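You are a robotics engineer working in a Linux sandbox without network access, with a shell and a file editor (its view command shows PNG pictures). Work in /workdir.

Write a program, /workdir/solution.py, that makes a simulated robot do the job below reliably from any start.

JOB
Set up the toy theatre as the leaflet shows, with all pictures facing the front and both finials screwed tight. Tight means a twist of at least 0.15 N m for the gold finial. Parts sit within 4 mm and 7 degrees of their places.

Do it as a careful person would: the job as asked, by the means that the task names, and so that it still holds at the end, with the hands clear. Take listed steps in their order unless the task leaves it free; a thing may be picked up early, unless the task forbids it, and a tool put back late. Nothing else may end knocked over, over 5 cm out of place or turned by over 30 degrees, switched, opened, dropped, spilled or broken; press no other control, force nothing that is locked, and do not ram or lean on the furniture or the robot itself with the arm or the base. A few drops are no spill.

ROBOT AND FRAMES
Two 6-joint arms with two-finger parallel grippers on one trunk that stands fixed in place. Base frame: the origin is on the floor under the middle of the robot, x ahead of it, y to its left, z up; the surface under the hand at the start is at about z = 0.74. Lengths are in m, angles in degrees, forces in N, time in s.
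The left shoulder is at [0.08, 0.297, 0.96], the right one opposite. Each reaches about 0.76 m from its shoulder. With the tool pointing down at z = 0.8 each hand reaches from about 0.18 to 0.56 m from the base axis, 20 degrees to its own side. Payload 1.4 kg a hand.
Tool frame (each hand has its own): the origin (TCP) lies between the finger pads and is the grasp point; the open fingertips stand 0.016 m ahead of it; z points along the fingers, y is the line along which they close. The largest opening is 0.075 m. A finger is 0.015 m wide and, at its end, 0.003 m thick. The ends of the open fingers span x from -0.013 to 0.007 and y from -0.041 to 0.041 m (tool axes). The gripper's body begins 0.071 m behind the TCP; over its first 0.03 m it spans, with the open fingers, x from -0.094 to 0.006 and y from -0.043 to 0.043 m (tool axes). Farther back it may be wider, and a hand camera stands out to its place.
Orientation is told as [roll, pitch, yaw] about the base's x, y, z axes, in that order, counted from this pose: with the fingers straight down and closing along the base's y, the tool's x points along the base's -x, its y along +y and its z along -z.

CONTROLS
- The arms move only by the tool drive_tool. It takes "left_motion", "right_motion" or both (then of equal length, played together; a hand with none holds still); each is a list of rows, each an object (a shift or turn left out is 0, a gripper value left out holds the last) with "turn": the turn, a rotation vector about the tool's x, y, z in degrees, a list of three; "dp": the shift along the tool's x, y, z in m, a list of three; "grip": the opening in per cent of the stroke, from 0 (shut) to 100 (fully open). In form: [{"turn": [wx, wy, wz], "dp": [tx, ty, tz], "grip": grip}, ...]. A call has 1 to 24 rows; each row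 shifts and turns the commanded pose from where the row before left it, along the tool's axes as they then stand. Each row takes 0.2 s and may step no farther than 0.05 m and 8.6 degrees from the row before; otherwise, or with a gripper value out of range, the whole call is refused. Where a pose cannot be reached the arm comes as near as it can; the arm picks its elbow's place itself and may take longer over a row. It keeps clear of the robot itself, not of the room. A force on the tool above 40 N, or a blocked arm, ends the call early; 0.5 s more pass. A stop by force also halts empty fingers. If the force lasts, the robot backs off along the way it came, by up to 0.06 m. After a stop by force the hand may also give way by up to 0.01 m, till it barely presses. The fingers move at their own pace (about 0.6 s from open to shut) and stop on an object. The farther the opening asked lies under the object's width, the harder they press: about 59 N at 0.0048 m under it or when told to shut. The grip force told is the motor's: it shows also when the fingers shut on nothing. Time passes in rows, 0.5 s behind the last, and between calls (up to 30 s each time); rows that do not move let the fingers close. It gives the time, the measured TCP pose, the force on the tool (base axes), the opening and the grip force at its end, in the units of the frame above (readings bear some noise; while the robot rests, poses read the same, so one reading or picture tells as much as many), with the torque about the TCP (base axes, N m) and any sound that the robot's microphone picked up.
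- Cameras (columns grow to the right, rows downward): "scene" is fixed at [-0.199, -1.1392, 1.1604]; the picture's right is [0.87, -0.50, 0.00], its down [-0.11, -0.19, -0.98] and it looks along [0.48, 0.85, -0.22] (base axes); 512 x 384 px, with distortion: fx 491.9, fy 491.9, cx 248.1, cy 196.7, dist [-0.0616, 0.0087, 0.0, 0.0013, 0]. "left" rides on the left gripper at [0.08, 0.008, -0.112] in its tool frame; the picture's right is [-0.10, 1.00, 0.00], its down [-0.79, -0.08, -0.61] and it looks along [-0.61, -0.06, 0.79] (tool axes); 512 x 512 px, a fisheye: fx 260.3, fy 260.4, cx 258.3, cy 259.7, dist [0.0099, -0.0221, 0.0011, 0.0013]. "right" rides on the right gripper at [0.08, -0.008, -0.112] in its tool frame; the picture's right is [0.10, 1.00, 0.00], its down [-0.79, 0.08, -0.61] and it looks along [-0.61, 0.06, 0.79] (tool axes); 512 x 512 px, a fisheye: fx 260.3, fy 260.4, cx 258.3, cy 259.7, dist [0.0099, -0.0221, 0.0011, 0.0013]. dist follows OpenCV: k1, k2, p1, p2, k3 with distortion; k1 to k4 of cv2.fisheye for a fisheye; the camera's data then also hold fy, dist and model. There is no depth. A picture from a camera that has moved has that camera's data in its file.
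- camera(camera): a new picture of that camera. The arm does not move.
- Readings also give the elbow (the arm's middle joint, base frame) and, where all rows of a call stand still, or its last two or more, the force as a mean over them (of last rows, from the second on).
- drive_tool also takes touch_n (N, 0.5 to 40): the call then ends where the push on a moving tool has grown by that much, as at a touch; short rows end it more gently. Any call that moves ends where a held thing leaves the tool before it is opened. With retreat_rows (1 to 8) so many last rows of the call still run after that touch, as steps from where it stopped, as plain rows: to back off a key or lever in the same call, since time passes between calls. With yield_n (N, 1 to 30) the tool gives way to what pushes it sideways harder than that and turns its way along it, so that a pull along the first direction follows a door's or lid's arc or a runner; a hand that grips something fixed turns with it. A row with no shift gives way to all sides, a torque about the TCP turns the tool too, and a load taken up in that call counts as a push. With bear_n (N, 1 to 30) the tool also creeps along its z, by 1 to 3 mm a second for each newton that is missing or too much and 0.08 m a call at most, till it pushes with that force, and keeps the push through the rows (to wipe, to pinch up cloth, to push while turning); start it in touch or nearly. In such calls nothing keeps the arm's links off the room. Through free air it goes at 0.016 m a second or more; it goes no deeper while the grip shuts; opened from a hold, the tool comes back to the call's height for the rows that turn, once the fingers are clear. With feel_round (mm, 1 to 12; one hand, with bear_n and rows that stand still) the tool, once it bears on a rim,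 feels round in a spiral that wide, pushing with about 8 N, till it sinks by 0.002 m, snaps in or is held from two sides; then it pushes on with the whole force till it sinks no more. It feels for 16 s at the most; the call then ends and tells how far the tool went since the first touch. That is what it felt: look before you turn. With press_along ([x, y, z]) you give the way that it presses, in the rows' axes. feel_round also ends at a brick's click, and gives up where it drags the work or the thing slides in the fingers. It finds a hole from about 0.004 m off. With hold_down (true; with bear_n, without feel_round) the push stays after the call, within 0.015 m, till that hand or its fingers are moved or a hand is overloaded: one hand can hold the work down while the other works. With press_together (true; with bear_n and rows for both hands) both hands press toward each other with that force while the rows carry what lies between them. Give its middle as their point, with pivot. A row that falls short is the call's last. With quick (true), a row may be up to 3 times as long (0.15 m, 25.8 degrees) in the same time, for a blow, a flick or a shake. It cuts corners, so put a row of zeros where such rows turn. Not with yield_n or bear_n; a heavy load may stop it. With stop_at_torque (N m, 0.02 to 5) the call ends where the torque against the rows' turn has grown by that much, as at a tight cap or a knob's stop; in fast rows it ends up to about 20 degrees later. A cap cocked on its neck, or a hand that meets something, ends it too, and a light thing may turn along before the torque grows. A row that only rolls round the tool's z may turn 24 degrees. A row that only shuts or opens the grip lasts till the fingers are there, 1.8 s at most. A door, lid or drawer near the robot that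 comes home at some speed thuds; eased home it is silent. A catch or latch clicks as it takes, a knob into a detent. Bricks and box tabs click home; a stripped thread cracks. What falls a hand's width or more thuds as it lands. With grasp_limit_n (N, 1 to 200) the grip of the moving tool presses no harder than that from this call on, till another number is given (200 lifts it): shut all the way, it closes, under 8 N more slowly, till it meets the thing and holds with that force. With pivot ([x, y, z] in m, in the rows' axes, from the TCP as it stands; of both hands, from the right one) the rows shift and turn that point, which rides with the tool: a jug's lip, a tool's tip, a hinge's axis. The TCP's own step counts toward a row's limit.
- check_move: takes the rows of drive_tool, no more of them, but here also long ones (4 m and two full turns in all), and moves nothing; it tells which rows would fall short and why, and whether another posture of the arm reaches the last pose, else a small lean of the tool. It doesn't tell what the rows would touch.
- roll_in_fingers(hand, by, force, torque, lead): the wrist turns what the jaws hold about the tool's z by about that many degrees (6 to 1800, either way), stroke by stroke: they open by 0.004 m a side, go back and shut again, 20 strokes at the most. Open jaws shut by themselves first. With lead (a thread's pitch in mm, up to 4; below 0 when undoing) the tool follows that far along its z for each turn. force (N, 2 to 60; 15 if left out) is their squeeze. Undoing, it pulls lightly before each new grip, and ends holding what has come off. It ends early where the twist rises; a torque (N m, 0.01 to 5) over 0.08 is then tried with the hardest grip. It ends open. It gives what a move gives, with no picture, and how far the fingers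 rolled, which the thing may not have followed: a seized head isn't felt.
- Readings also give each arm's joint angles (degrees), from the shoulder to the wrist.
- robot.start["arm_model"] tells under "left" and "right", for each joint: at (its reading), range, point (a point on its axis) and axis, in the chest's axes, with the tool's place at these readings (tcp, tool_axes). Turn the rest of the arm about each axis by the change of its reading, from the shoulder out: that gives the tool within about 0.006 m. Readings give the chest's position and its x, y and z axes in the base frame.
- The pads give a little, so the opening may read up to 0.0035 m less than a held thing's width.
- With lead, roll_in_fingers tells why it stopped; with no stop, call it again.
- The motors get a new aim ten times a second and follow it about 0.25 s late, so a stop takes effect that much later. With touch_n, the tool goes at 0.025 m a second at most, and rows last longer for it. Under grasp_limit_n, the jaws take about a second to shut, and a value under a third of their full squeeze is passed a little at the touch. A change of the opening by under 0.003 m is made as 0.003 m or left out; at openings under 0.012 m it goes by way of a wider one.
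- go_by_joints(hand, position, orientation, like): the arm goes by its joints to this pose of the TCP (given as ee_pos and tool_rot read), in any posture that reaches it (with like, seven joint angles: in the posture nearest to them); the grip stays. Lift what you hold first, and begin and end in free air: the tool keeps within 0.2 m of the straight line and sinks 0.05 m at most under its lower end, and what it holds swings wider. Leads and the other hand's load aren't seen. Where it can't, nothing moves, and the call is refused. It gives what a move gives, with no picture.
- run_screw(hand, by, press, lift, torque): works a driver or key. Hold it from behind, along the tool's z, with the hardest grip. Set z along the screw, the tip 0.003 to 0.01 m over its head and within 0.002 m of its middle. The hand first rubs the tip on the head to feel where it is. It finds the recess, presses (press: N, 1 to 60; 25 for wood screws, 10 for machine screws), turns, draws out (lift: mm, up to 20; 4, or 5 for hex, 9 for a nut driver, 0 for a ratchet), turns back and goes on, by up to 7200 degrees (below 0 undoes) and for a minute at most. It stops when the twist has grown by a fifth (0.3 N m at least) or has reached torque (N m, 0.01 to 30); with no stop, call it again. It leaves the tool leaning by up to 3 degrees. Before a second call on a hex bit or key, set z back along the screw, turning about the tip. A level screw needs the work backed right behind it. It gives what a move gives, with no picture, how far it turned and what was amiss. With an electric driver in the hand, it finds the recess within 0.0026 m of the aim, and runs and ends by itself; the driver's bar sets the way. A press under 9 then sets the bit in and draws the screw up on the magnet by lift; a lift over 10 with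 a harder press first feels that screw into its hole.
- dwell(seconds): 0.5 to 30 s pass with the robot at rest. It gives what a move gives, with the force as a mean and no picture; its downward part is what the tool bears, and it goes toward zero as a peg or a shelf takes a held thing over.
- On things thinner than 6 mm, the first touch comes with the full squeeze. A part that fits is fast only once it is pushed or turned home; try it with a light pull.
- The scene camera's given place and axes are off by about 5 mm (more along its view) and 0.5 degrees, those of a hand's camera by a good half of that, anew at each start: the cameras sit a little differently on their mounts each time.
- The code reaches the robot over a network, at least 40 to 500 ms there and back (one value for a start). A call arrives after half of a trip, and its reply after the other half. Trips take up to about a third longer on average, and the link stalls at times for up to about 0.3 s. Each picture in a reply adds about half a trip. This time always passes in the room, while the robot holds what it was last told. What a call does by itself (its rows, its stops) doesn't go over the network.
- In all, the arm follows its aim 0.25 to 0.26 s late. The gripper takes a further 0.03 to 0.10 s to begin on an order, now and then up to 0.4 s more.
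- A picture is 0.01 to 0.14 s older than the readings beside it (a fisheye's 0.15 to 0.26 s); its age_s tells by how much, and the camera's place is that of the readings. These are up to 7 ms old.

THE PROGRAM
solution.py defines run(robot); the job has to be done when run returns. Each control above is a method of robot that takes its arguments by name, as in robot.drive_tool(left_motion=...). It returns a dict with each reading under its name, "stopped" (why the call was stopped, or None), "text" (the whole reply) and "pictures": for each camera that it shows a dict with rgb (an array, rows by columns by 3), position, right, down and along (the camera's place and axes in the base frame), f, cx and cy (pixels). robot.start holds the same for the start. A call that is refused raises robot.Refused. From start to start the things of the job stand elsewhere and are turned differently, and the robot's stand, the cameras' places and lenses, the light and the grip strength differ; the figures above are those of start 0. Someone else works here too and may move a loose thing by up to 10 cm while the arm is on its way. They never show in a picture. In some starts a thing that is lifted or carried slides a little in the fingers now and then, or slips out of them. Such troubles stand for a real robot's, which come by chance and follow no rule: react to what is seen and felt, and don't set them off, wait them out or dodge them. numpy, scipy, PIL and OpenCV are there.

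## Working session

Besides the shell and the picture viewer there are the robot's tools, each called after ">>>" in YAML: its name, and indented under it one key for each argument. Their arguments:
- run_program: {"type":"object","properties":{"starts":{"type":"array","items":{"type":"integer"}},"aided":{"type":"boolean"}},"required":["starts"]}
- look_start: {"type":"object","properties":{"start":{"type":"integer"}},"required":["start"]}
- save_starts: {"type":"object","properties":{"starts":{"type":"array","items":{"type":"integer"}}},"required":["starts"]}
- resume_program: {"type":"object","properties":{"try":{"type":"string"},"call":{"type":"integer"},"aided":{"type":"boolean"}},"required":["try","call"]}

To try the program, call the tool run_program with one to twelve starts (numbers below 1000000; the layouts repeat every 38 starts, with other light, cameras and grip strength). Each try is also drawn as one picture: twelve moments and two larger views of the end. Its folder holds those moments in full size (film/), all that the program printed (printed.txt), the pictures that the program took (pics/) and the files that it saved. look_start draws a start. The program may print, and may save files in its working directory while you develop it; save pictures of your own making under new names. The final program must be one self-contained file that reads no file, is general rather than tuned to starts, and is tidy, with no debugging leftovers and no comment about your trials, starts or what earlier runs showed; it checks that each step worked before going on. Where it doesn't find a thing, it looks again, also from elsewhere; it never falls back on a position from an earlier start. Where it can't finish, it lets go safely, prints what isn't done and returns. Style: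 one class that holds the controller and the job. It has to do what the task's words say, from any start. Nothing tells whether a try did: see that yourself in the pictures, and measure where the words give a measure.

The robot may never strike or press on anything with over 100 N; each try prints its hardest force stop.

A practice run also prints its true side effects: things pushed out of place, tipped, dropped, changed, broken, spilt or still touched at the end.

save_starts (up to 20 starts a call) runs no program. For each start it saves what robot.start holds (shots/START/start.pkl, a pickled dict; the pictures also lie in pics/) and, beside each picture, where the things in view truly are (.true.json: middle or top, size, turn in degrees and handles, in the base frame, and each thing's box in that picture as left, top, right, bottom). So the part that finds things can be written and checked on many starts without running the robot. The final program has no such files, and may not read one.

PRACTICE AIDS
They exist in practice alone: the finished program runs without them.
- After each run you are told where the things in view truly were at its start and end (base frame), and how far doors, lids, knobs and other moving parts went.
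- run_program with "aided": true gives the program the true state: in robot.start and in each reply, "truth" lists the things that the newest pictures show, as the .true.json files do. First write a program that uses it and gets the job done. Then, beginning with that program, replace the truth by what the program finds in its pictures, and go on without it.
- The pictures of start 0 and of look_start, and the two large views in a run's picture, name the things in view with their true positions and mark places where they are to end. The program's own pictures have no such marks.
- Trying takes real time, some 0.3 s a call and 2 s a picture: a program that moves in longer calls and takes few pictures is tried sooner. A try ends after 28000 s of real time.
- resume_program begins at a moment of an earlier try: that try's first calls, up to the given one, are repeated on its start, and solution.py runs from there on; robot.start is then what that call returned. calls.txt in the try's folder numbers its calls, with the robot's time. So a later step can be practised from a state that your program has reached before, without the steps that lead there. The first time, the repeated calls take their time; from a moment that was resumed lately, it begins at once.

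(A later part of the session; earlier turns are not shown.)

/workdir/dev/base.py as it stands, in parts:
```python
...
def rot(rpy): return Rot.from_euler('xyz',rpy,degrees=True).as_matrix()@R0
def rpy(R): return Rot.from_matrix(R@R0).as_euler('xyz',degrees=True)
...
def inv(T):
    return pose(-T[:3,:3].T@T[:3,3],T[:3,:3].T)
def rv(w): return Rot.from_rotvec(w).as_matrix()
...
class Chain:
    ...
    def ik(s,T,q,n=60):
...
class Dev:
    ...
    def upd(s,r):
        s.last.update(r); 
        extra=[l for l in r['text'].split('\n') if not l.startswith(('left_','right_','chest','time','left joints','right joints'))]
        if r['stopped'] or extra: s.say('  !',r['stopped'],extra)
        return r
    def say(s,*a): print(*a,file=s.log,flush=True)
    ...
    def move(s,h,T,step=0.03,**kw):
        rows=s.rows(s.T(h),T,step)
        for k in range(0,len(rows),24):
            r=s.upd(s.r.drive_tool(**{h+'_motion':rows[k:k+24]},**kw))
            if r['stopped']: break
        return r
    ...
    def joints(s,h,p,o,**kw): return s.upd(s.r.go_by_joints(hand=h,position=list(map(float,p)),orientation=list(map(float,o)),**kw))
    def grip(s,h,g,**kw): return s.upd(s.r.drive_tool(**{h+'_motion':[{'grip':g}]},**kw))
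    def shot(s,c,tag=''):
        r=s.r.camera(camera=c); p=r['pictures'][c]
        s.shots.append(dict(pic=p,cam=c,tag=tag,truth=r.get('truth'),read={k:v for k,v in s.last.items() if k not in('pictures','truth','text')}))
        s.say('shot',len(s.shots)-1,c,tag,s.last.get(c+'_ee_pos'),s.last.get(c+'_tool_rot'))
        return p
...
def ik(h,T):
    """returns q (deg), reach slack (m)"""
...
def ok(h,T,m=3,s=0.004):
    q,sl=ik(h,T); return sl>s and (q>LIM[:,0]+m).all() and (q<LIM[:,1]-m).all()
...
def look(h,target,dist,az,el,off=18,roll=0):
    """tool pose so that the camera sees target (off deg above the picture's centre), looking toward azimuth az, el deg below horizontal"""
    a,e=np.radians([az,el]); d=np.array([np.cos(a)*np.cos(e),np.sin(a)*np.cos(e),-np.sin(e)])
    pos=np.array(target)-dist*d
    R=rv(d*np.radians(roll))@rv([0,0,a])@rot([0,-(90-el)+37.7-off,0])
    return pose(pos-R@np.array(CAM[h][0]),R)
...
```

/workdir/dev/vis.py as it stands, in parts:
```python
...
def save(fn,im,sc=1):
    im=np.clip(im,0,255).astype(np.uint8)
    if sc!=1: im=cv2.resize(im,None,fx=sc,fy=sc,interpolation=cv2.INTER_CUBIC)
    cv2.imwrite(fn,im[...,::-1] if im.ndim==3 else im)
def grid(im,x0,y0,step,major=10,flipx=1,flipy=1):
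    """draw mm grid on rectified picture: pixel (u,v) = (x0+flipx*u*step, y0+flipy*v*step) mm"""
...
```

View /workdir/tmp/a.png

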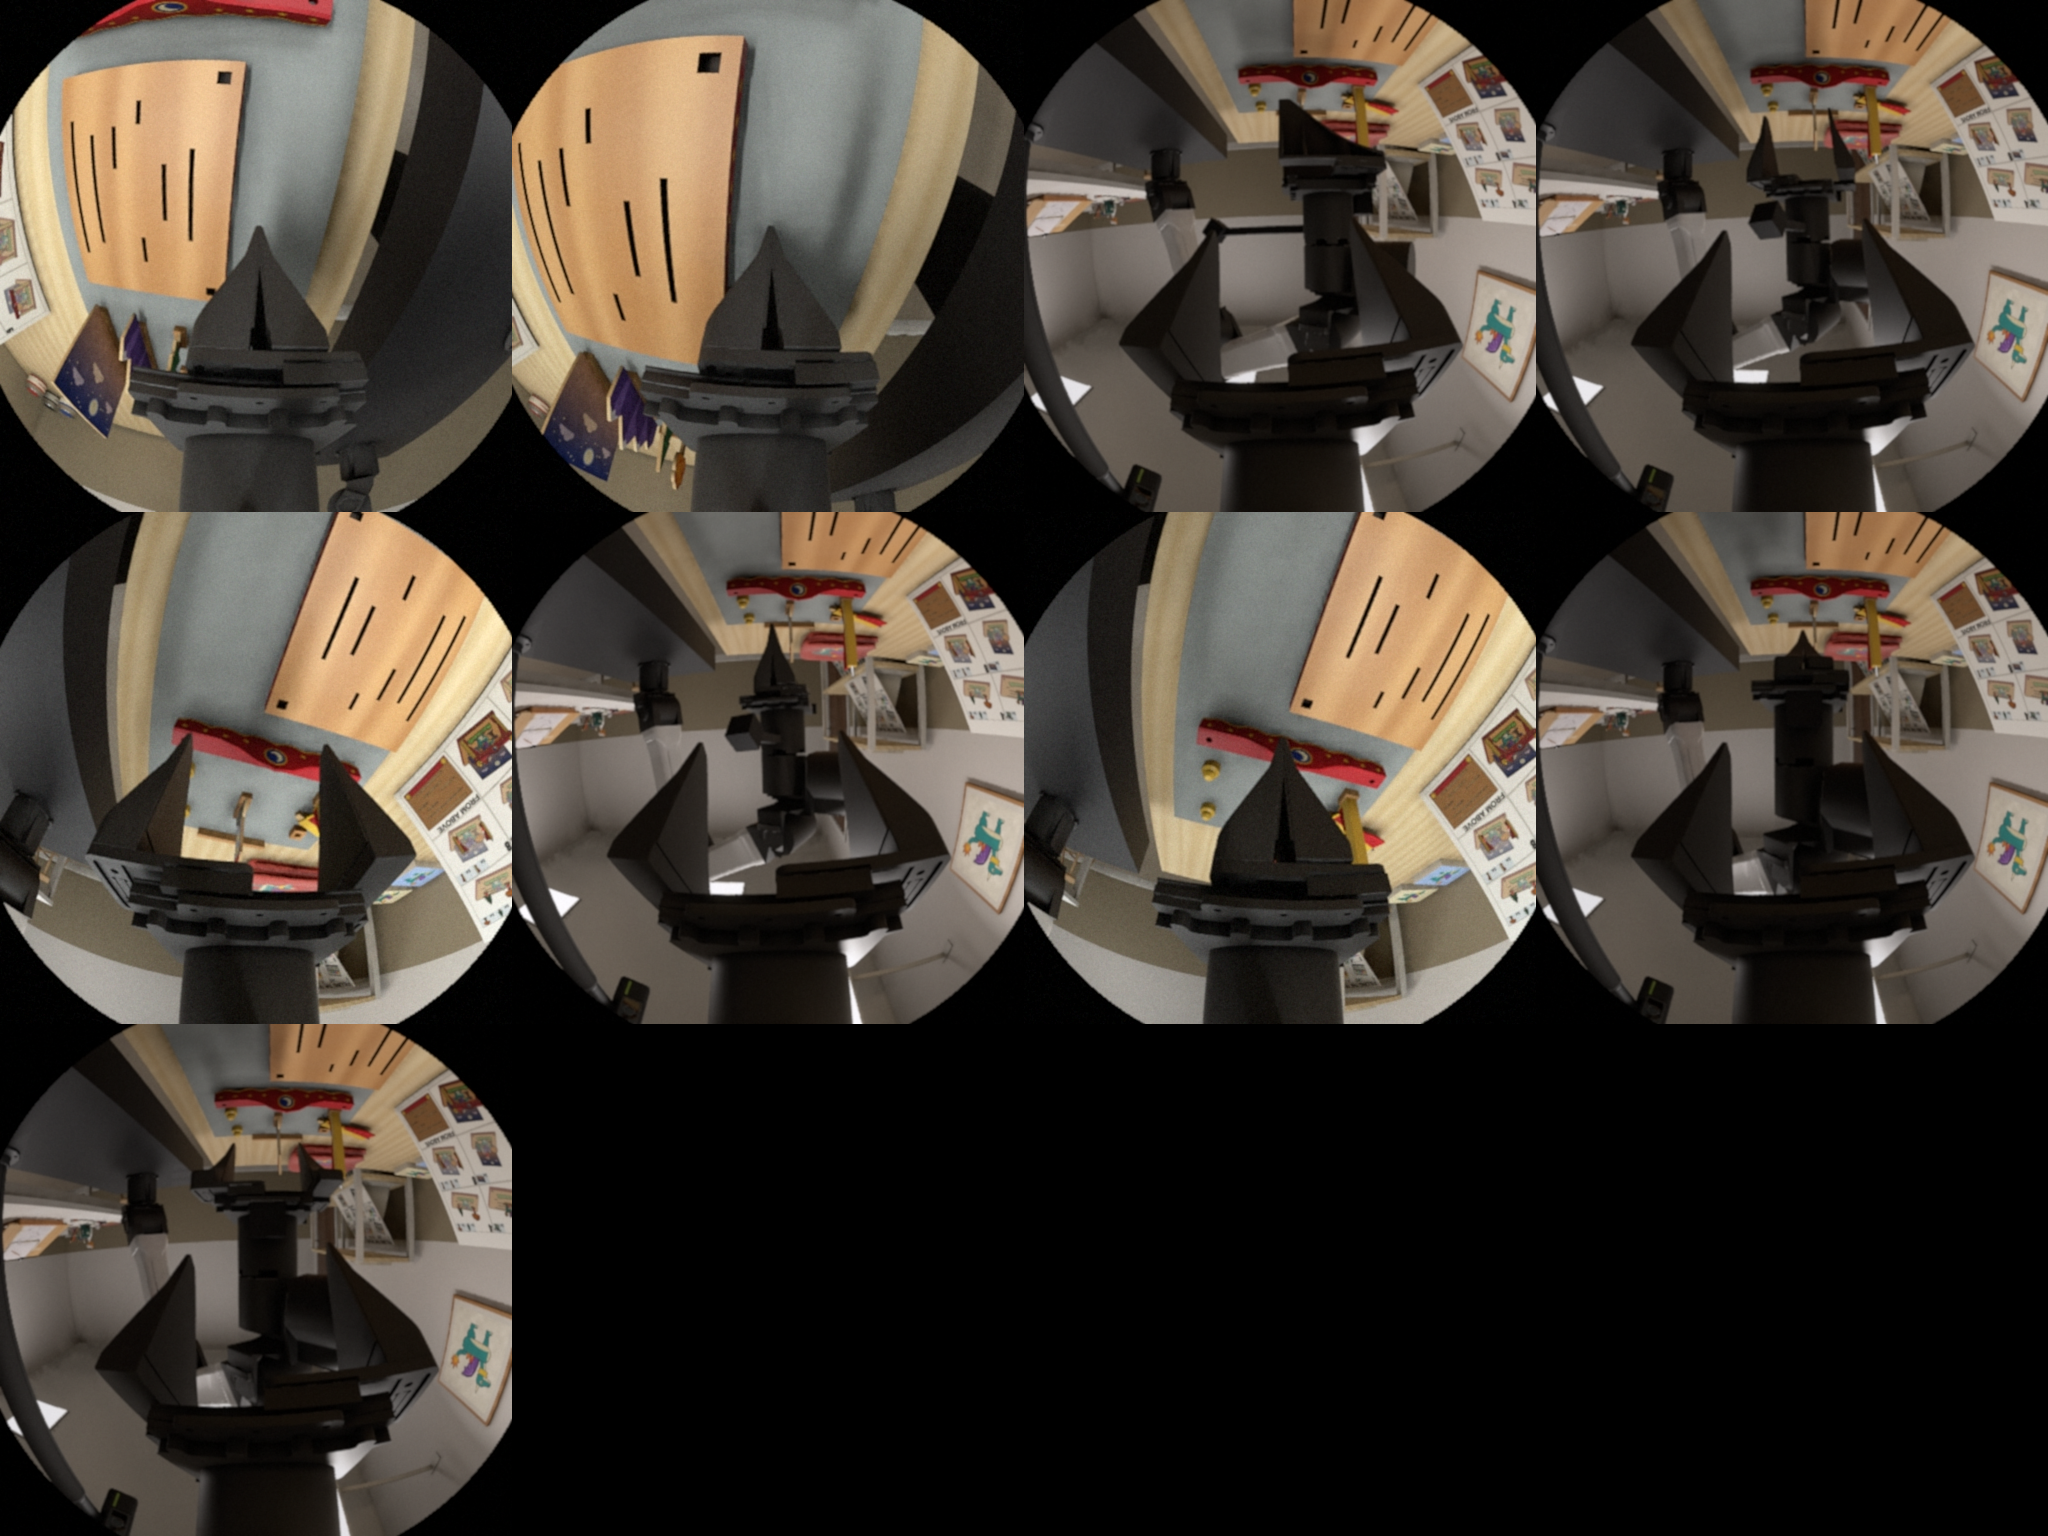

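```bash
cd /workdir
cat > dev/see.py <<'EOF'
import time
from types import SimpleNamespace as Thing

import cv2
import numpy as np
from scipy import ndimage
from scipy.spatial import cKDTree
from scipy.spatial.transform import Rotation

MM, DEG = 1e-3, np.pi / 180
X, Y, Z = np.eye(3)


# ---------------------------------------------------------------- poses

def spin(vector):
    return cv2.Rodrigues(np.asarray(vector, float))[0]


def spin_of(matrix):
    return Rotation.from_matrix(matrix).as_rotvec()


def pose(place=(0, 0, 0), axes=np.eye(3)):
    result = np.eye(4)
    result[:3, :3], result[:3, 3] = axes, place
    return result


def inverse(frame):
    return pose(-frame[:3, :3].T @ frame[:3, 3], frame[:3, :3].T)


def apply(frame, points):
    return np.asarray(points, float) @ frame[:3, :3].T + frame[:3, 3]


def nudge(frame, twist):
    """The frame shifted and turned in its own axes."""
    return frame @ pose(twist[:3], spin(twist[3:]))


def twist_to(frame, goal):
    step = inverse(frame) @ goal
    return np.r_[step[:3, 3], spin_of(step[:3, :3])]


def unit(vectors):
    return vectors / (np.linalg.norm(vectors, axis=-1, keepdims=True) + 1e-12)


def spread(shift, turn):
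    """A pose's uncertainty from standard deviations in mm and degrees."""
    return np.diag(np.r_[np.ones(3) * shift * MM, np.ones(3) * turn * DEG])


# ---------------------------------------------------------------- solids

PAINTS = {
    'unknown': (128, 128, 128), 'table': (205, 175, 125), 'board': (135, 138, 135), 'wood': (205, 150, 100),
    'hole': (25, 18, 12), 'red': (160, 35, 42), 'gold': (195, 155, 50), 'steel': (130, 125, 120),
    'ply': (205, 175, 130), 'rack': (165, 115, 65), 'hand': (35, 32, 30), 'green': (55, 85, 35),
    'purple': (55, 35, 85), 'orange': (160, 85, 25), 'picture': (90, 90, 90),
}
PAINT = {name: index for index, name in enumerate(PAINTS)}


def triangulate(outline):
    """Index triples that cover a simple polygon."""
    def turn(a, b, c):
        return (b[0] - a[0]) * (c[..., 1] - a[1]) - (b[1] - a[1]) * (c[..., 0] - a[0])
    left = list(range(len(outline)))
    if cv2.contourArea(outline.astype(np.float32), True) < 0:
        left.reverse()
    triples = []
    while len(left) > 2:
        for k in range(len(left)):
            ear = [left[k - 2], left[k - 1], left[k]]
            a, b, c = outline[ear]
            rest = outline[[i for i in left if i not in ear]].reshape(-1, 2)
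            if turn(a, b, c) > 0 and not ((turn(a, b, rest) >= 0) & (turn(b, c, rest) >= 0)
                                          & (turn(c, a, rest) >= 0)).any():
                break
        triples.append(ear)
        left.remove(ear[1])
    return triples


def loft(first, second, paint, caps=None, outline=None, exact=True):
    """A solid between two rings of points (mm); its edges are measured in pictures only if exact."""
    first, second = np.array(first, float) * MM, np.array(second, float) * MM
    count = len(first)
    fan = triangulate(outline) if outline is not None else [(0, k, k + 1) for k in range(1, count - 1)]
    after = np.roll(np.arange(count), -1)
    faces = np.concatenate([first[np.array(fan)], second[np.array(fan)],
                            np.stack([first, first[after], second[after]], 1),
                            np.stack([first, second[after], second], 1)])
    caps = caps or (paint, paint)
    paints = np.repeat([PAINT[caps[0]], PAINT[caps[1]], PAINT[paint]], [len(fan), len(fan), 2 * count])
    edges = np.concatenate([np.stack(pair, 1) for pair in
                            ((first, first[after]), (second, second[after]), (first, second))])
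    return faces, paints, edges if exact else edges[:0]


def prism(outline, axis, low, high, paint, caps=None, exact=True):
    outline = np.array(outline, float).reshape(-1, 2)
    return loft(np.insert(outline, axis, low, 1), np.insert(outline, axis, high, 1), paint, caps, outline, exact)


def box(xs, ys, zs, paint, top=None, exact=True):
    return prism([(xs[0], ys[0]), (xs[1], ys[0]), (xs[1], ys[1]), (xs[0], ys[1])], 2, *zs, paint,
                 (paint, top or paint), exact)


def ring(radius, z, middle=(0, 0), sides=16):
    angles = np.arange(sides) * 2 * np.pi / sides
    return np.c_[middle[0] + radius * np.cos(angles), middle[1] + radius * np.sin(angles), np.full(sides, z)]


def shape(*solids, pitch=2.5 * MM):
    """Joins solids into a model: faces, and points with directions along the edges."""
    faces, paints, edges = (np.concatenate(each) for each in zip(*solids))
    counts = np.maximum(1, np.round(np.linalg.norm(edges[:, 1] - edges[:, 0], axis=1) / pitch)).astype(int)
    share = np.concatenate([(np.arange(n) + 0.5) / n for n in counts] + [[]])[:, None]
    edges = np.repeat(edges, counts, 0)
    return Thing(faces=faces, paints=paints, points=edges[:, 0] * (1 - share) + edges[:, 1] * share,
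                 runs=unit(edges[:, 1] - edges[:, 0]))


def cast(origin, rays, faces):
    """The nearest face (-1: none) and its distance along each ray."""
    corners = faces - origin
    walls = np.cross(corners, np.roll(corners, -1, 1))
    volume = np.sum(corners[:, 0] * walls[:, 1], 1)
    walls = (walls * np.sign(volume)[:, None, None]).astype(np.float32)
    nearest, depth = np.full(len(rays), -1), np.full(len(rays), 9.0)
    for start in range(0, len(rays), 2000):
        some = rays[start:start + 2000].astype(np.float32)
        inside = (some @ walls[:, 0].T > 0) & (some @ walls[:, 1].T >= 0) & (some @ walls[:, 2].T >= 0)
        ray, face = np.divmod(np.flatnonzero(inside), len(faces))
        far = np.abs(volume[face]) / np.sum(some[ray] * walls[face].sum(1), 1)
        order = np.argsort(-far)
        nearest[start + ray[order]], depth[start + ray[order]] = face[order], far[order]
    return nearest, depth


# ---------------------------------------------------------------- frames and pictures

def frame(name, parent, place, model=None):
    """A node of the scene: its pose in its parent's axes, and what it looks like."""
    return Thing(name=name, parent=parent, pose=place, model=model)


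def world(node):
    return node.pose if node.parent is None else world(node.parent) @ node.pose


def tone(rgb):
    """Two hues that shading doesn't change, and the brightness."""
    red, green, blue = np.moveaxis(np.log(np.maximum(rgb, 0) + 12.0), -1, 0)
    return np.stack([red - green, blue - green, 0.2 * (red + green + blue)], -1)


TONES = tone(np.array(list(PAINTS.values()), float))


def make_view(picture, eye):
    rgb = picture['rgb'].astype(np.float32)
    return Thing(eye=eye, rgb=cv2.GaussianBlur(rgb, (0, 0), 0.6), focal=np.array([picture['f'], picture['fy']]),
                 centre=np.array([picture['cx'], picture['cy']]), lens=np.r_[picture['dist'][3::-1], 1.0])


def to_pixels(view, points):
    """Pixels of points given in the camera's axes (fisheye)."""
    radius = np.hypot(points[..., 0], points[..., 1]) + 1e-12
    angle = np.arctan2(radius, points[..., 2])
    return points[..., :2] * (angle * np.polyval(view.lens, angle ** 2) / radius)[..., None] * view.focal + view.centre


def project(view, points):
    return to_pixels(view, apply(inverse(world(view.eye)), points))


def to_rays(view, pixels):
    """World directions of pixels."""
    flat = (pixels - view.centre) / view.focal
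    radius = np.linalg.norm(flat, axis=-1, keepdims=True)
    angle = radius
    for _ in range(6):
        angle = radius / np.polyval(view.lens, np.minimum(angle, 1.4) ** 2)
    return np.concatenate([unit(flat) * np.sin(angle), np.cos(angle)], -1) @ world(view.eye)[:3, :3].T


def in_picture(view, pixels, margin=4):
    return ((pixels > margin) & (pixels < np.array(view.rgb.shape[1::-1]) - 1 - margin)).all(-1) & (
        np.linalg.norm(pixels - view.centre, axis=-1) < 1.08 * view.focal[0] - margin)


def sample(image, pixels):
    pixels = pixels.astype(np.float32)
    return cv2.remap(image, pixels[..., 0], pixels[..., 1], cv2.INTER_CUBIC, borderMode=cv2.BORDER_REPLICATE)


def look_along(view, pixels, nodes):
    """What the model shows at these pixels: the index of the node (-1: none), the paint and the distance."""
    faces = np.concatenate([apply(world(node), node.model.faces) for node in nodes])
    owners = np.concatenate([np.full(len(node.model.faces), k) for k, node in enumerate(nodes)] + [[-1]])
    paints = np.concatenate([node.model.paints for node in nodes] + [[PAINT['unknown']]])
    face, depth = cast(world(view.eye)[:3, 3], to_rays(view, pixels), faces)
    return owners[face], paints[face], depth


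def outlines(view, nodes, wanted):
    """The visible points of the wanted nodes' edges at which two different paints meet."""
    found = []
    for node in wanted:
        points = apply(inverse(world(view.eye)) @ world(node), node.model.points)
        runs = node.model.runs @ (inverse(world(view.eye)) @ world(node))[:3, :3].T
        pixels = to_pixels(view, points)
        along = to_pixels(view, points + MM * runs) - pixels
        keep = np.flatnonzero(in_picture(view, pixels) & (np.linalg.norm(along, axis=1) > 0.12))
        found.append((np.full(len(keep), [n is node for n in nodes].index(True)), node.model.points[keep],
                      pixels[keep], unit(along[keep, ::-1] * (1, -1)), np.linalg.norm(points[keep], axis=1)))
    owner, points, pixels, normals, depth = (np.concatenate(each) for each in zip(*found))
    owners, paints, depths = (each.reshape(2, -1) for each in
                              look_along(view, np.r_[pixels - 0.6 * normals, pixels + 0.6 * normals], nodes))
    own = (owners == owner) & (np.abs(depths - depth) < 0.006 + 0.03 * depth)
    hidden = (depths < depth - 0.003) & ~own
    keep = np.flatnonzero(own.any(0) & ~hidden.any(0) & (paints[0] != paints[1]))
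    cells = np.c_[np.round(pixels[keep] / 2.5), paints[:, keep].T]
    keep = keep[np.sort(np.unique(cells, axis=0, return_index=True)[1])]
    return Thing(view=view, owner=owner[keep], points=points[keep], pixels=pixels[keep], normals=normals[keep],
                 paints=paints[:, keep], nodes=nodes)


def find_steps(marks, reach, most=5):
    """Searches the picture across each outline point for steps in colour like the expected one."""
    offsets = np.arange(-reach - 2, reach + 2.1, 0.5)
    lines = marks.pixels[:, None] + offsets[:, None] * marks.normals[:, None]
    along = marks.normals[:, None, ::-1] * (1, -1)
    colours = sum(sample(marks.view.rgb, lines + side * along) for side in (-1, 0, 1)) / 3
    light = np.maximum(colours, 0) ** GAMMA
    slope = light[:, 5:-1] - light[:, 1:-5] if WIDE else light[:, 4:-2] - light[:, 2:-4]
    slope = np.linalg.norm(slope - 0.6 * slope.mean(-1, keepdims=True), axis=-1)
    before, here, after = slope[:, :-2], slope[:, 1:-1], slope[:, 2:]
    peak = (here > before) & (here >= after)
    places = offsets[4:-4] + 0.25 * peak * (after - before) / (2 * here - before - after + 1e-9)
    tones = tone(colours)
    seen = tones[:, 8:] - tones[:, :-8] if WIDE else tones[:, 7:-1] - tones[:, 1:-7]
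    expected = (TONES[marks.paints[1]] - TONES[marks.paints[0]])[:, None]
    size = np.linalg.norm(seen, axis=-1)
    alike = np.clip(np.sum(unit(seen) * unit(expected), -1), 0, 1) ** 2
    alike[np.isin(marks.paints, (PAINT['unknown'], PAINT['picture'])).any(0)] = 0.5
    enough = np.clip(0.3 * np.linalg.norm(expected, axis=-1), 0.08, 0.3)
    merit = peak * alike * size ** 2 / (size ** 2 + enough ** 2) * in_picture(marks.view, lines[:, 4:-4], 1)
    best = np.argsort(-merit, 1)[:, :most]
    return np.take_along_axis(places, best, 1), np.take_along_axis(merit, best, 1)


GAMMA, WIDE = 1.0, False


def offsets_of(all_marks):
    """How far across its edge each outline point now lies from where it was marked (pixels)."""
    result = []
    for marks in all_marks:
        back = inverse(world(marks.view.eye))
        poses = np.array([back @ world(node) for node in marks.nodes])[marks.owner]
        points = np.einsum('nij,nj->ni', poses[:, :3, :3], marks.points) + poses[:, :3, 3]
        result.append(np.sum((to_pixels(marks.view, points) - marks.pixels) * marks.normals, 1))
    return np.concatenate(result)


def fit(views, nodes, wanted, free, rounds=3):
    """Moves the free frames, given as (node, uncertainty), till the wanted nodes' outlines lie on the pictures' edges.

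    Returns for each wanted node the number of its outline points and the share of them that was found."""
    starts = [node.pose for node, _ in free]
    ends = np.cumsum([doubt.shape[1] for _, doubt in free])

    def place(values):
        for (node, doubt), start, some in zip(free, starts, np.split(values, ends[:-1])):
            node.pose = nudge(start, doubt @ some)

    values, unity = np.zeros(ends[-1]), np.eye(ends[-1])
    chance = np.random.default_rng(0)
    covariance = unity
    for round_ in range(rounds):
        all_marks = [marks for marks in (outlines(view, nodes, wanted) for view in views) if len(marks.owner)]
        if not all_marks:
            return Thing(count={node.name: 0 for node in wanted}, share={node.name: 0 for node in wanted},
                         covariance=unity, values=values, marks=[])
        slopes = []
        for step in unity:
            place(values + 0.01 * step)
            slopes.append(offsets_of(all_marks) / 0.01)
        slopes = np.array(slopes).T
        doubt = np.linalg.norm(slopes, axis=1) * 0.25 ** round_
        reach = int(np.clip(2.5 * np.percentile(doubt, 85), 3, 45))
        steps, merits = (np.concatenate(each) for each in zip(*(find_steps(marks, reach) for marks in all_marks)))
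        owner = np.concatenate([marks.owner for marks in all_marks])

        def settle(change, widths):
            for width in widths:
                misses = steps - (slopes @ change)[:, None]
                weights = merits * np.exp(-0.5 * (misses / width) ** 2)
                total = weights.sum(1)
                trust = total / (total + 0.1) * np.minimum(1, total + 0.3) / (2 * width) ** 2
                normal = slopes.T @ (trust[:, None] * slopes) + unity
                pull = slopes.T @ (trust * np.sum(weights * misses, 1) / (total + 1e-9))
                change = change + np.linalg.solve(normal, pull - values - change)
            return weights.max(1).sum() - np.sum((values + change) ** 2), change, normal, misses

        tries = [(0 * values, reach / 2), (0 * values, 1.5)]
        if round_ == 0 and reach > 4:
            guesses = chance.normal(size=(1500, len(values)))
            some = chance.permutation(len(steps))[:300]
            misses = steps[some] - (guesses @ slopes[some].T)[..., None]
            worth = np.max(merits[some] * np.exp(-0.5 * (misses / (reach / 8 + 1)) ** 2), -1).sum(1)
            tries += [(guess, reach / 8 + 1) for guess in guesses[np.argsort(-worth)[:10]]]
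        _, change, normal, misses = max((settle(guess, np.geomspace(width, 0.8, 12)) for guess, width in tries),
                                        key=lambda each: each[0])
        values, covariance = values + change, np.linalg.inv(normal)
        place(values)
    found = ((np.abs(misses) < 1.2) & (merits > 0.15)).any(1)
    mine = {node.name: owner == [n is node for n in nodes].index(True) for node in wanted}
    return Thing(count={name: int(own.sum()) for name, own in mine.items()},
                 share={name: float(found[own].sum() / max(1, own.sum())) for name, own in mine.items()},
                 covariance=covariance, values=values, marks=all_marks, found=found)
EOF
cat > dev/dbg.py <<'EOF'
import pickle, numpy as np, cv2
from see import *
from vis import save, grid
np.set_printoptions(precision=2,suppress=True,linewidth=170)
K=np.r_[[1e3]*3,[1/DEG]*3]
def cam_pose(p):
    U,_,V=np.linalg.svd(np.array([p['right'],p['down'],p['along']]).T); return pose(p['position'],U@V)
def overlay(view,nodes,wanted=None,sc=2,crop=None,raw=None):
    im=cv2.resize(np.clip(view.rgb if raw is None else raw,0,255).astype(np.uint8),None,fx=sc,fy=sc,interpolation=cv2.INTER_CUBIC)
    m=outlines(view,nodes,wanted or [n for n in nodes if len(n.model.points)])
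    if len(m.owner):
        st,me=find_steps(m,3); f=((abs(st)<1.2)&(me>0.15)).any(1)
        for p,g in zip(m.pixels,f):
            c=((p+0.5)*sc-0.5)*16; cv2.circle(im,(int(c[0]),int(c[1])),12,(0,255,0) if g else (255,0,255),-1,cv2.LINE_AA,4)
    if crop: im=im[int(crop[1]*sc):int(crop[3]*sc),int(crop[0]*sc):int(crop[2]*sc)]
    return im
def rect(view,o,ex,ey,nx,ny,raw=None):
    u,v=np.meshgrid(np.arange(nx),np.arange(ny))
    return sample(view.rgb if raw is None else raw.astype(np.float32),project(view,np.array(o)+u[...,None]*np.array(ex)+v[...,None]*np.array(ey)))
def tile(ims,cols):
    h=max(i.shape[0] for i in ims); w=max(i.shape[1] for i in ims); M=np.zeros((h*((len(ims)+cols-1)//cols),w*cols,3),np.uint8)
    for k,i in enumerate(ims): M[k//cols*h:k//cols*h+i.shape[0],k%cols*w:k%cols*w+i.shape[1]]=np.clip(i,0,255)
    return M
EOF
cat > tmp/m2.py <<'EOF'
import sys; sys.path.insert(0,'dev')
from dbg import *
import see
SL=[(-48,-42,42),(-24,-28,24),(0,44,72),(0,-82,-62),(24,-60,-22),(48,-55,55),(72,-70,70)]
def stage(SL,w=4.4,hw=10):
    return shape(box((-84,84),(-114,114),(-18,0),'red','wood'),*[box((x-w/2,x+w/2),(a,b),(0,0.02),'hole') for x,a,b in SL],*[box((-68-hw/2,-68+hw/2),(y-hw/2,y+hw/2),(0,0.02),'hole') for y in(100,-100)])
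S=np.array([0.37,-0.03,0.764])
st=frame('stage',None,pose(S),stage(SL))
bd=frame('board',None,pose(S),shape(box((-175,125),(-380,380),(-24,-18),'board'),pitch=0.006))
tb=frame('table',None,pose(S),shape(box((-300,600),(-900,900),(-50,-24),'table',exact=False)))
sh=pickle.load(open('runs/005_start23/shots.pkl','rb'))[:10]+pickle.load(open('runs/006_start23/shots.pkl','rb'))[:2]
ims=[];out=[]
for s in sh:
    eye=frame('eye',None,cam_pose(s['pic'])); T0=eye.pose; v=make_view(s['pic'],eye); t=time.time()
    r=fit([v],[st,bd,tb],[st,bd],[(eye,spread(8,3))],4)
    print(s['tag'],twist_to(T0,eye.pose)*K,r.count,{k:round(x,2) for k,x in r.share.items()},round(time.time()-t,2))
    ims.append(overlay(v,[st,bd,tb],sc=1)); out.append((s,eye.pose))
pickle.dump(out,open('tmp/loc23.pkl','wb'))
save('tmp/a.png',tile(ims,4))
EOF
python3 tmp/m2.py
```

```text
stage-90_60 [-5.28 -3.29  5.37 -0.04  2.26 -3.71] {'stage': 690, 'board': 212} {'stage': 0.8, 'board': 0.59} 0.21
rack0_70 [-5.29  2.15  8.16 -0.7   2.19 -3.71] {'stage': 511, 'board': 304} {'stage': 0.88, 'board': 0.74} 0.14
rack0_50 [-5.78 -0.77  6.56 -1.    2.37 -3.71] {'stage': 496, 'board': 251} {'stage': 0.96, 'board': 0.74} 0.16
rack-90_70 [-2.68 -0.14  5.63 -0.5   2.3  -3.55] {'stage': 361, 'board': 316} {'stage': 0.91, 'board': 0.5} 0.12
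rack-70_50 [-4.72 -0.27  1.7  -0.66  2.63 -3.25] {'stage': 323, 'board': 269} {'stage': 0.8, 'board': 0.62} 0.12
rack50_60 [-9.51  3.16  7.96 -0.39  2.5  -3.93] {'stage': 433, 'board': 176} {'stage': 0.85, 'board': 0.68} 0.14
right0_50 [ 1.41  3.87  3.87  2.17 -2.11 -3.42] {'stage': 505, 'board': 264} {'stage': 0.98, 'board': 0.75} 0.14
right90_70 [-13.31   9.18   0.31   3.62   3.61   0.77] {'stage': 376, 'board': 321} {'stage': 0.86, 'board': 0.48} 0.12
right70_45 [-5.74  7.41  6.35  2.84  3.4   2.09] {'stage': 296, 'board': 253} {'stage': 0.9, 'board': 0.7} 0.12
right-50_60 [ 6.5  -1.88  6.65 -2.17 -2.49 -4.13] {'stage': 439, 'board': 171} {'stage': 0.9, 'board': 0.81} 0.12
shut [-12.25   6.75  -3.88   5.06   0.21  -1.58] {'stage': 809, 'board': 219} {'stage': 0.76, 'board': 0.5} 0.25
low [-10.15   7.01  -3.19   5.37  -0.3   -1.47] {'stage': 787, 'board': 191} {'stage': 0.76, 'board': 0.35} 0.15
```

View /workdir/tmp/a.png

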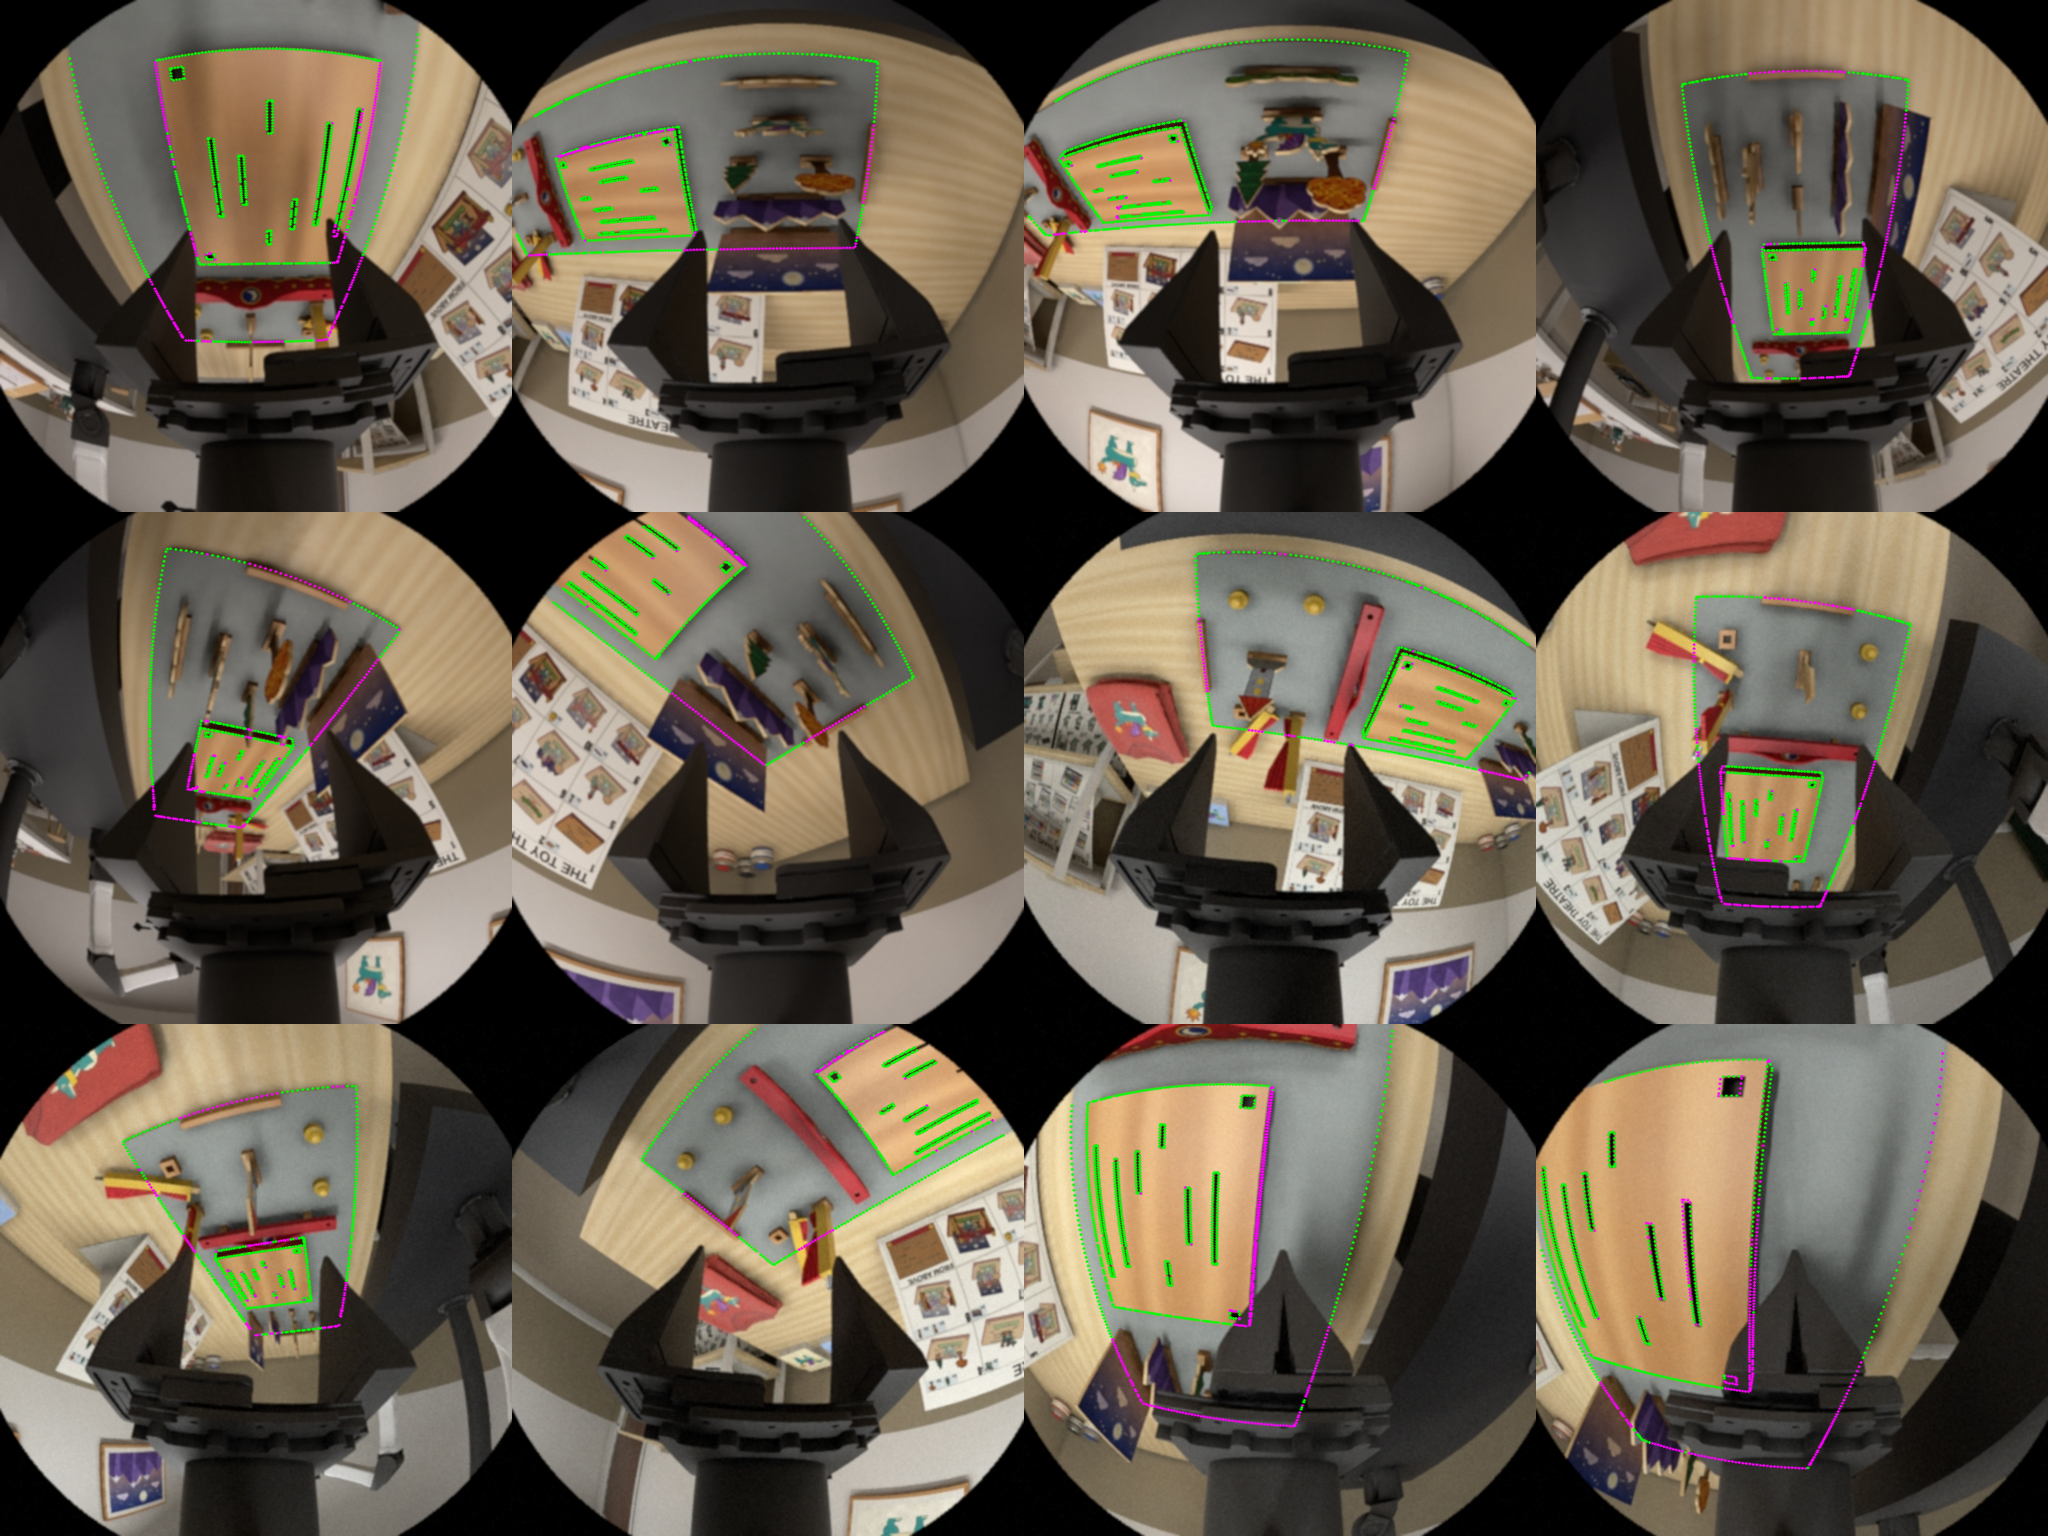

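```bash
cd /workdir; cat > tmp/m3.py <<'EOF'
import sys; sys.path.insert(0,'dev')
from dbg import *
L=pickle.load(open('tmp/loc23.pkl','rb')); S=np.array([0.37,-0.03,0.764])
def V(i): return make_view(L[i][0]['pic'],frame('e',None,L[i][1]))
ims=[]
for i,y0 in ((1,390),(3,390),(6,-130),(7,-130)):
    im=rect(V(i),S+[0.135,y0*MM,-0.008],[0,-0.0005,0],[-0.0005,0,0],540,640,L[i][0]['pic']['rgb'])
    ims.append(grid(im*1.15,y0,135,0.5,10,-1,-1))
save('tmp/a.png',tile(ims,2))
EOF
python3 tmp/m3.py
```

```text
(no output)
```

View /workdir/tmp/a.png

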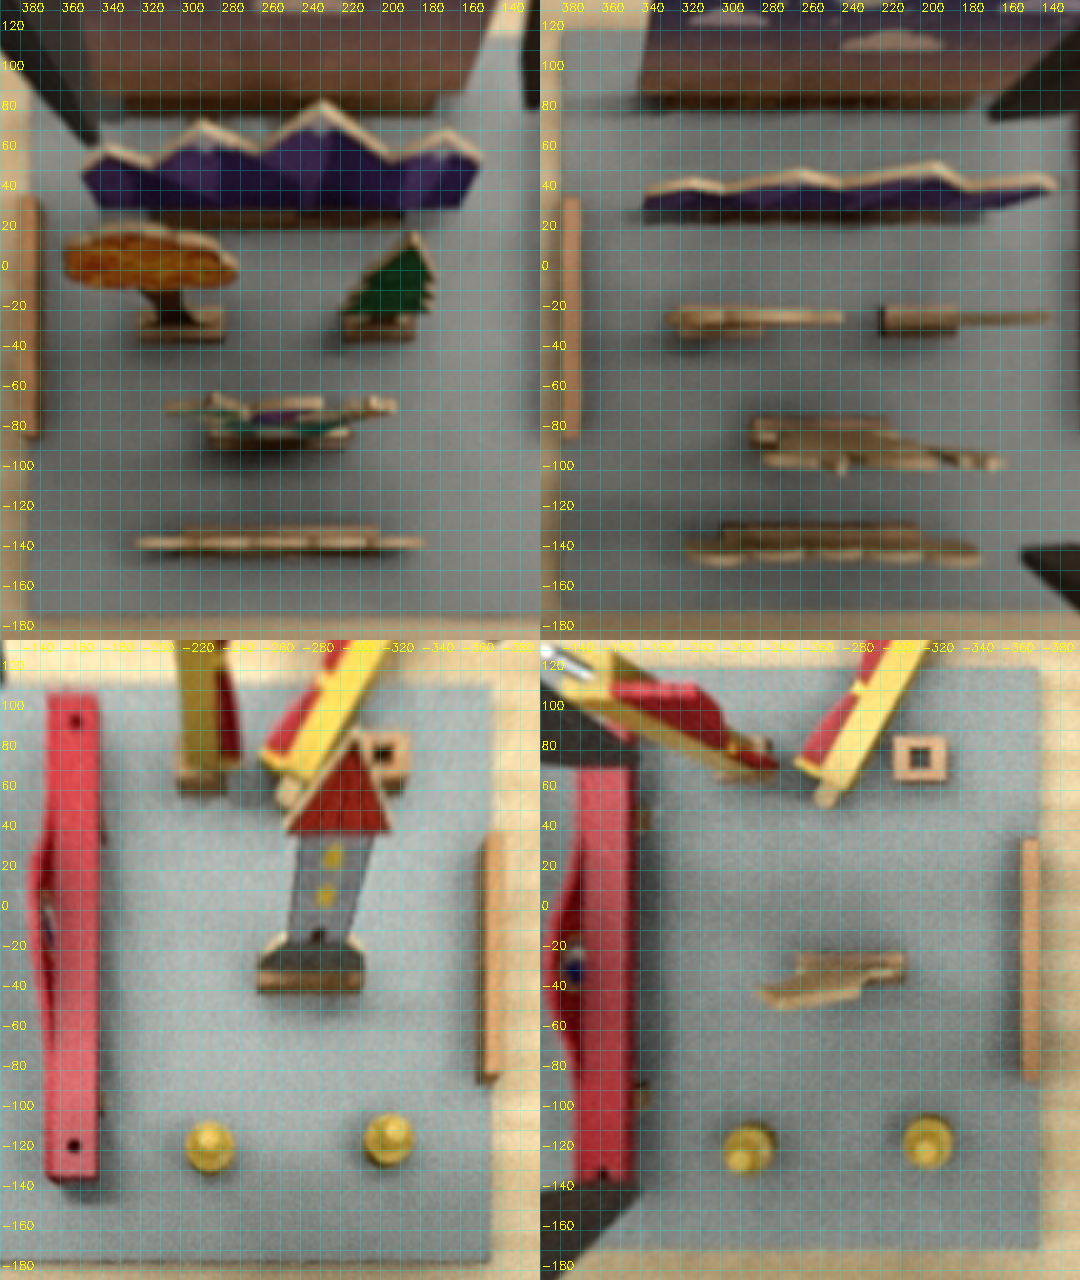

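```bash
cd /workdir
cat > dev/quick.py <<'EOF'
from base import *
import see
from see import shape,box,frame,make_view,fit,spread
from dbg import cam_pose
SL=[(-48,-42,42),(-24,-28,24),(0,44,72),(0,-82,-62),(24,-60,-22),(48,-55,55),(72,-70,70)]
def stage(SL,w=4.4,hw=10):
    return shape(box((-82,84),(-114,114),(-18,0),'red','wood'),*[box((x-w/2,x+w/2),(a,b),(0,0.02),'hole') for x,a,b in SL],*[box((-68-hw/2,-68+hw/2),(y-hw/2,y+hw/2),(0,0.02),'hole') for y in(100,-100)])
class Quick(Dev):
    def __init__(s,robot,S):
        super().__init__(robot); s.S=np.array(S); s.E={'left':np.eye(4),'right':np.eye(4)}
        s.st=frame('stage',None,pose(S),stage(SL))
        s.bd=frame('board',None,pose(S),shape(box((-175,125),(-380,380),(-24,-18),'board'),pitch=0.006))
        s.tb=frame('table',None,pose(S),shape(box((-300,600),(-900,900),(-50,-24),'table',exact=False)))
    def loc(s,h,tag=''):
        p=s.shot(h,tag); C=cam_pose(p); mount=inv(s.T(h))@C
        eye=frame('eye',None,s.T(h)@s.E[h]@mount); v=make_view(p,eye)
        r=fit([v],[s.st,s.bd,s.tb],[s.st,s.bd],[(eye,spread(7,3))],4)
        good=sum(r.count[k]*r.share[k] for k in r.count)>250
        if good: s.E[h]=inv(s.T(h))@eye.pose@inv(mount)
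        s.shots[-1]['pose']=eye.pose; s.shots[-1]['good']=good
        s.say('   ',good,r.count,{k:round(x,2) for k,x in r.share.items()},np.round(see.twist_to(np.eye(4),s.E[h])*np.r_[[1e3]*3,[57.3]*3],1))
    def to(s,h,T,**kw): return s.move(h,T@inv(s.E[h]),**kw)
    def jump(s,h,T):
        T=T@inv(s.E[h])
        try: s.joints(h,T[:3,3],rpy(T[:3,:3])); return True
        except Exception as e: s.say('refused',str(e)[:100]); return False
    def view(s,h,target,dist,az,el,tag,off=20,roll=0):
        T=look(h,target,dist,az,el,off,roll)
        if not ok(h,T): s.say('skip',tag,np.round(ik(h,T)[0])); return
        if s.jump(h,T): s.upd(s.r.dwell(seconds=0.5)); s.loc(h,tag)
    def pick(s,h,T,opening=40,back=0.05,lift=0.08):
        A=pose(T[:3,3]+[0,0,back],T[:3,:3]); s.jump(h,A); s.grip(h,opening); s.loc(h,'pre'); s.to(h,A); s.to(h,T,step=0.015); s.loc(h,'at'); s.to(h,T)
        s.grip(h,0); s.say('width',s.last[h+'_width'],s.last[h+'_grip_force']); s.loc(h,'gripped')
        s.to(h,pose(T[:3,3]+[0,0,lift],T[:3,:3]),step=0.015); s.loc(h,'lifted')
EOF
cat > solution.py <<'EOF'
import sys; sys.path.insert(0,'/workdir/dev')
from quick import *
def run(robot):
    S=np.array([0.47,-0.08,0.764]); d=Quick(robot,S)
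    d.joints('right',[0.25,-0.40,0.98],[0,0,0]); d.loc('right'); d.loc('left')
    cards=[('flower',-137,250,37,0,31,0),('creature',-83,249,99,0,72,0),('pine',-27,200,107,0,88,0),('oak',-27,300,115,0,100,0),('mountain',31,250,90,-12,72,-15),('sky',89,250,138,20,120,-50)]
    for name,x,y,hh,gy,gz,phi in cards:
        c=S+np.array([x,y,-18+hh/2])*1e-3
        d.jump('left',pose([0.28,0.2,0.98],rot([0,-10,0])))
        for az in (-25,10): d.view('left',c,0.21,az,42,name+'_front',off=24)
        d.jump('left',pose([c[0]-0.05,0.2,0.96],rot([0,0,-90])))
        d.pick('left',pose(S+np.array([x,y+gy,-18+gz])*1e-3,rv([np.radians(phi),0,0])@rot([0,0,-90])),lift=0.09 if phi>-40 else 0.05)
        R=rv([0,0,np.pi/2])@rv([np.radians(phi),0,0])@rot([0,0,-90])
        P=np.array([0.36,0.03,0.86+gz*1e-3])
        d.jump('left',pose(P,R)); d.upd(robot.dwell(seconds=0.5)); d.loc('left',name+'_held')
        d.view('right',[0.36,0.03,0.86+hh*4e-4],0.2,90,22,name+'_shown',off=26)
        d.jump('right',pose([0.25,-0.35,0.98],rot([0,0,0])))
        d.jump('left',pose([0.33,0.46,0.79+gz*1e-3],rot([0,0,0]))); d.grip('left',100)
        d.jump('left',pose([0.3,0.4,0.98],rot([0,0,0])))
        d.save()
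EOF
```

```text
(no output)
```

>>> run_program:
  starts: [8]

```text
start 8: the program ran to its end; ended at 150 s after 165 calls; force stops 0; side effects: flat sky on the floor; picture: runs/007_start8/film.png
truly, at the start (base frame, m): flower bank cutout middle [0.333, 0.17, 0.765], turned -90.0 degrees; creature cutout middle [0.387, 0.169, 0.796], turned -90.0 degrees; oak tree cutout middle [0.443, 0.22, 0.804], turned -90.0 degrees; pine tree cutout middle [0.443, 0.12, 0.8], turned -90.0 degrees; tower cutout middle [0.44, -0.365, 0.81], turned -90.0 degrees; mountain cutout middle [0.501, 0.17, 0.791], turned -90.0 degrees; night sky cutout middle [0.559, 0.17, 0.815], turned -90.0 degrees; left curtain post middle [0.545, -0.323, 0.829], turned -90.0 degrees; right curtain post middle [0.391, -0.354, 0.754], turned -2.0 degrees; theatre arch middle [0.445, -0.25, 0.774], turned -180.0 degrees; gold finial middle [0.35, -0.315, 0.759], turned -90.0 degrees; gold finial middle [0.339, -0.41, 0.759], turned 102.0 degrees; theatre parts board middle [0.445, -0.08, 0.752], turned -90.0 degrees; theatre stage middle [0.47, -0.08, 0.755], turned -90.0 degrees
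truly, at the end (base frame, m): creature cutout middle [0.331, 0.35, 0.745], turned 117.0 degrees; oak tree cutout middle [0.428, 0.504, 0.742], turned 57.0 degrees; pine tree cutout middle [0.475, 0.183, 0.753], turned -3.0 degrees; tower cutout middle [0.44, -0.365, 0.81], turned -90.0 degrees; mountain cutout middle [0.318, 0.487, 0.746], turned -10.0 degrees; night sky cutout middle [0.068, 0.513, 0.002], turned -128.0 degrees; left curtain post middle [0.545, -0.323, 0.829], turned -90.0 degrees; right curtain post middle [0.391, -0.354, 0.754], turned -2.0 degrees; theatre arch middle [0.445, -0.25, 0.774], turned -180.0 degrees; gold finial middle [0.35, -0.315, 0.759], turned -90.0 degrees; gold finial middle [0.339, -0.41, 0.759], turned 102.0 degrees; theatre parts board middle [0.445, -0.08, 0.752], turned -90.0 degrees; theatre stage middle [0.47, -0.08, 0.755], turned -90.0 degrees
```

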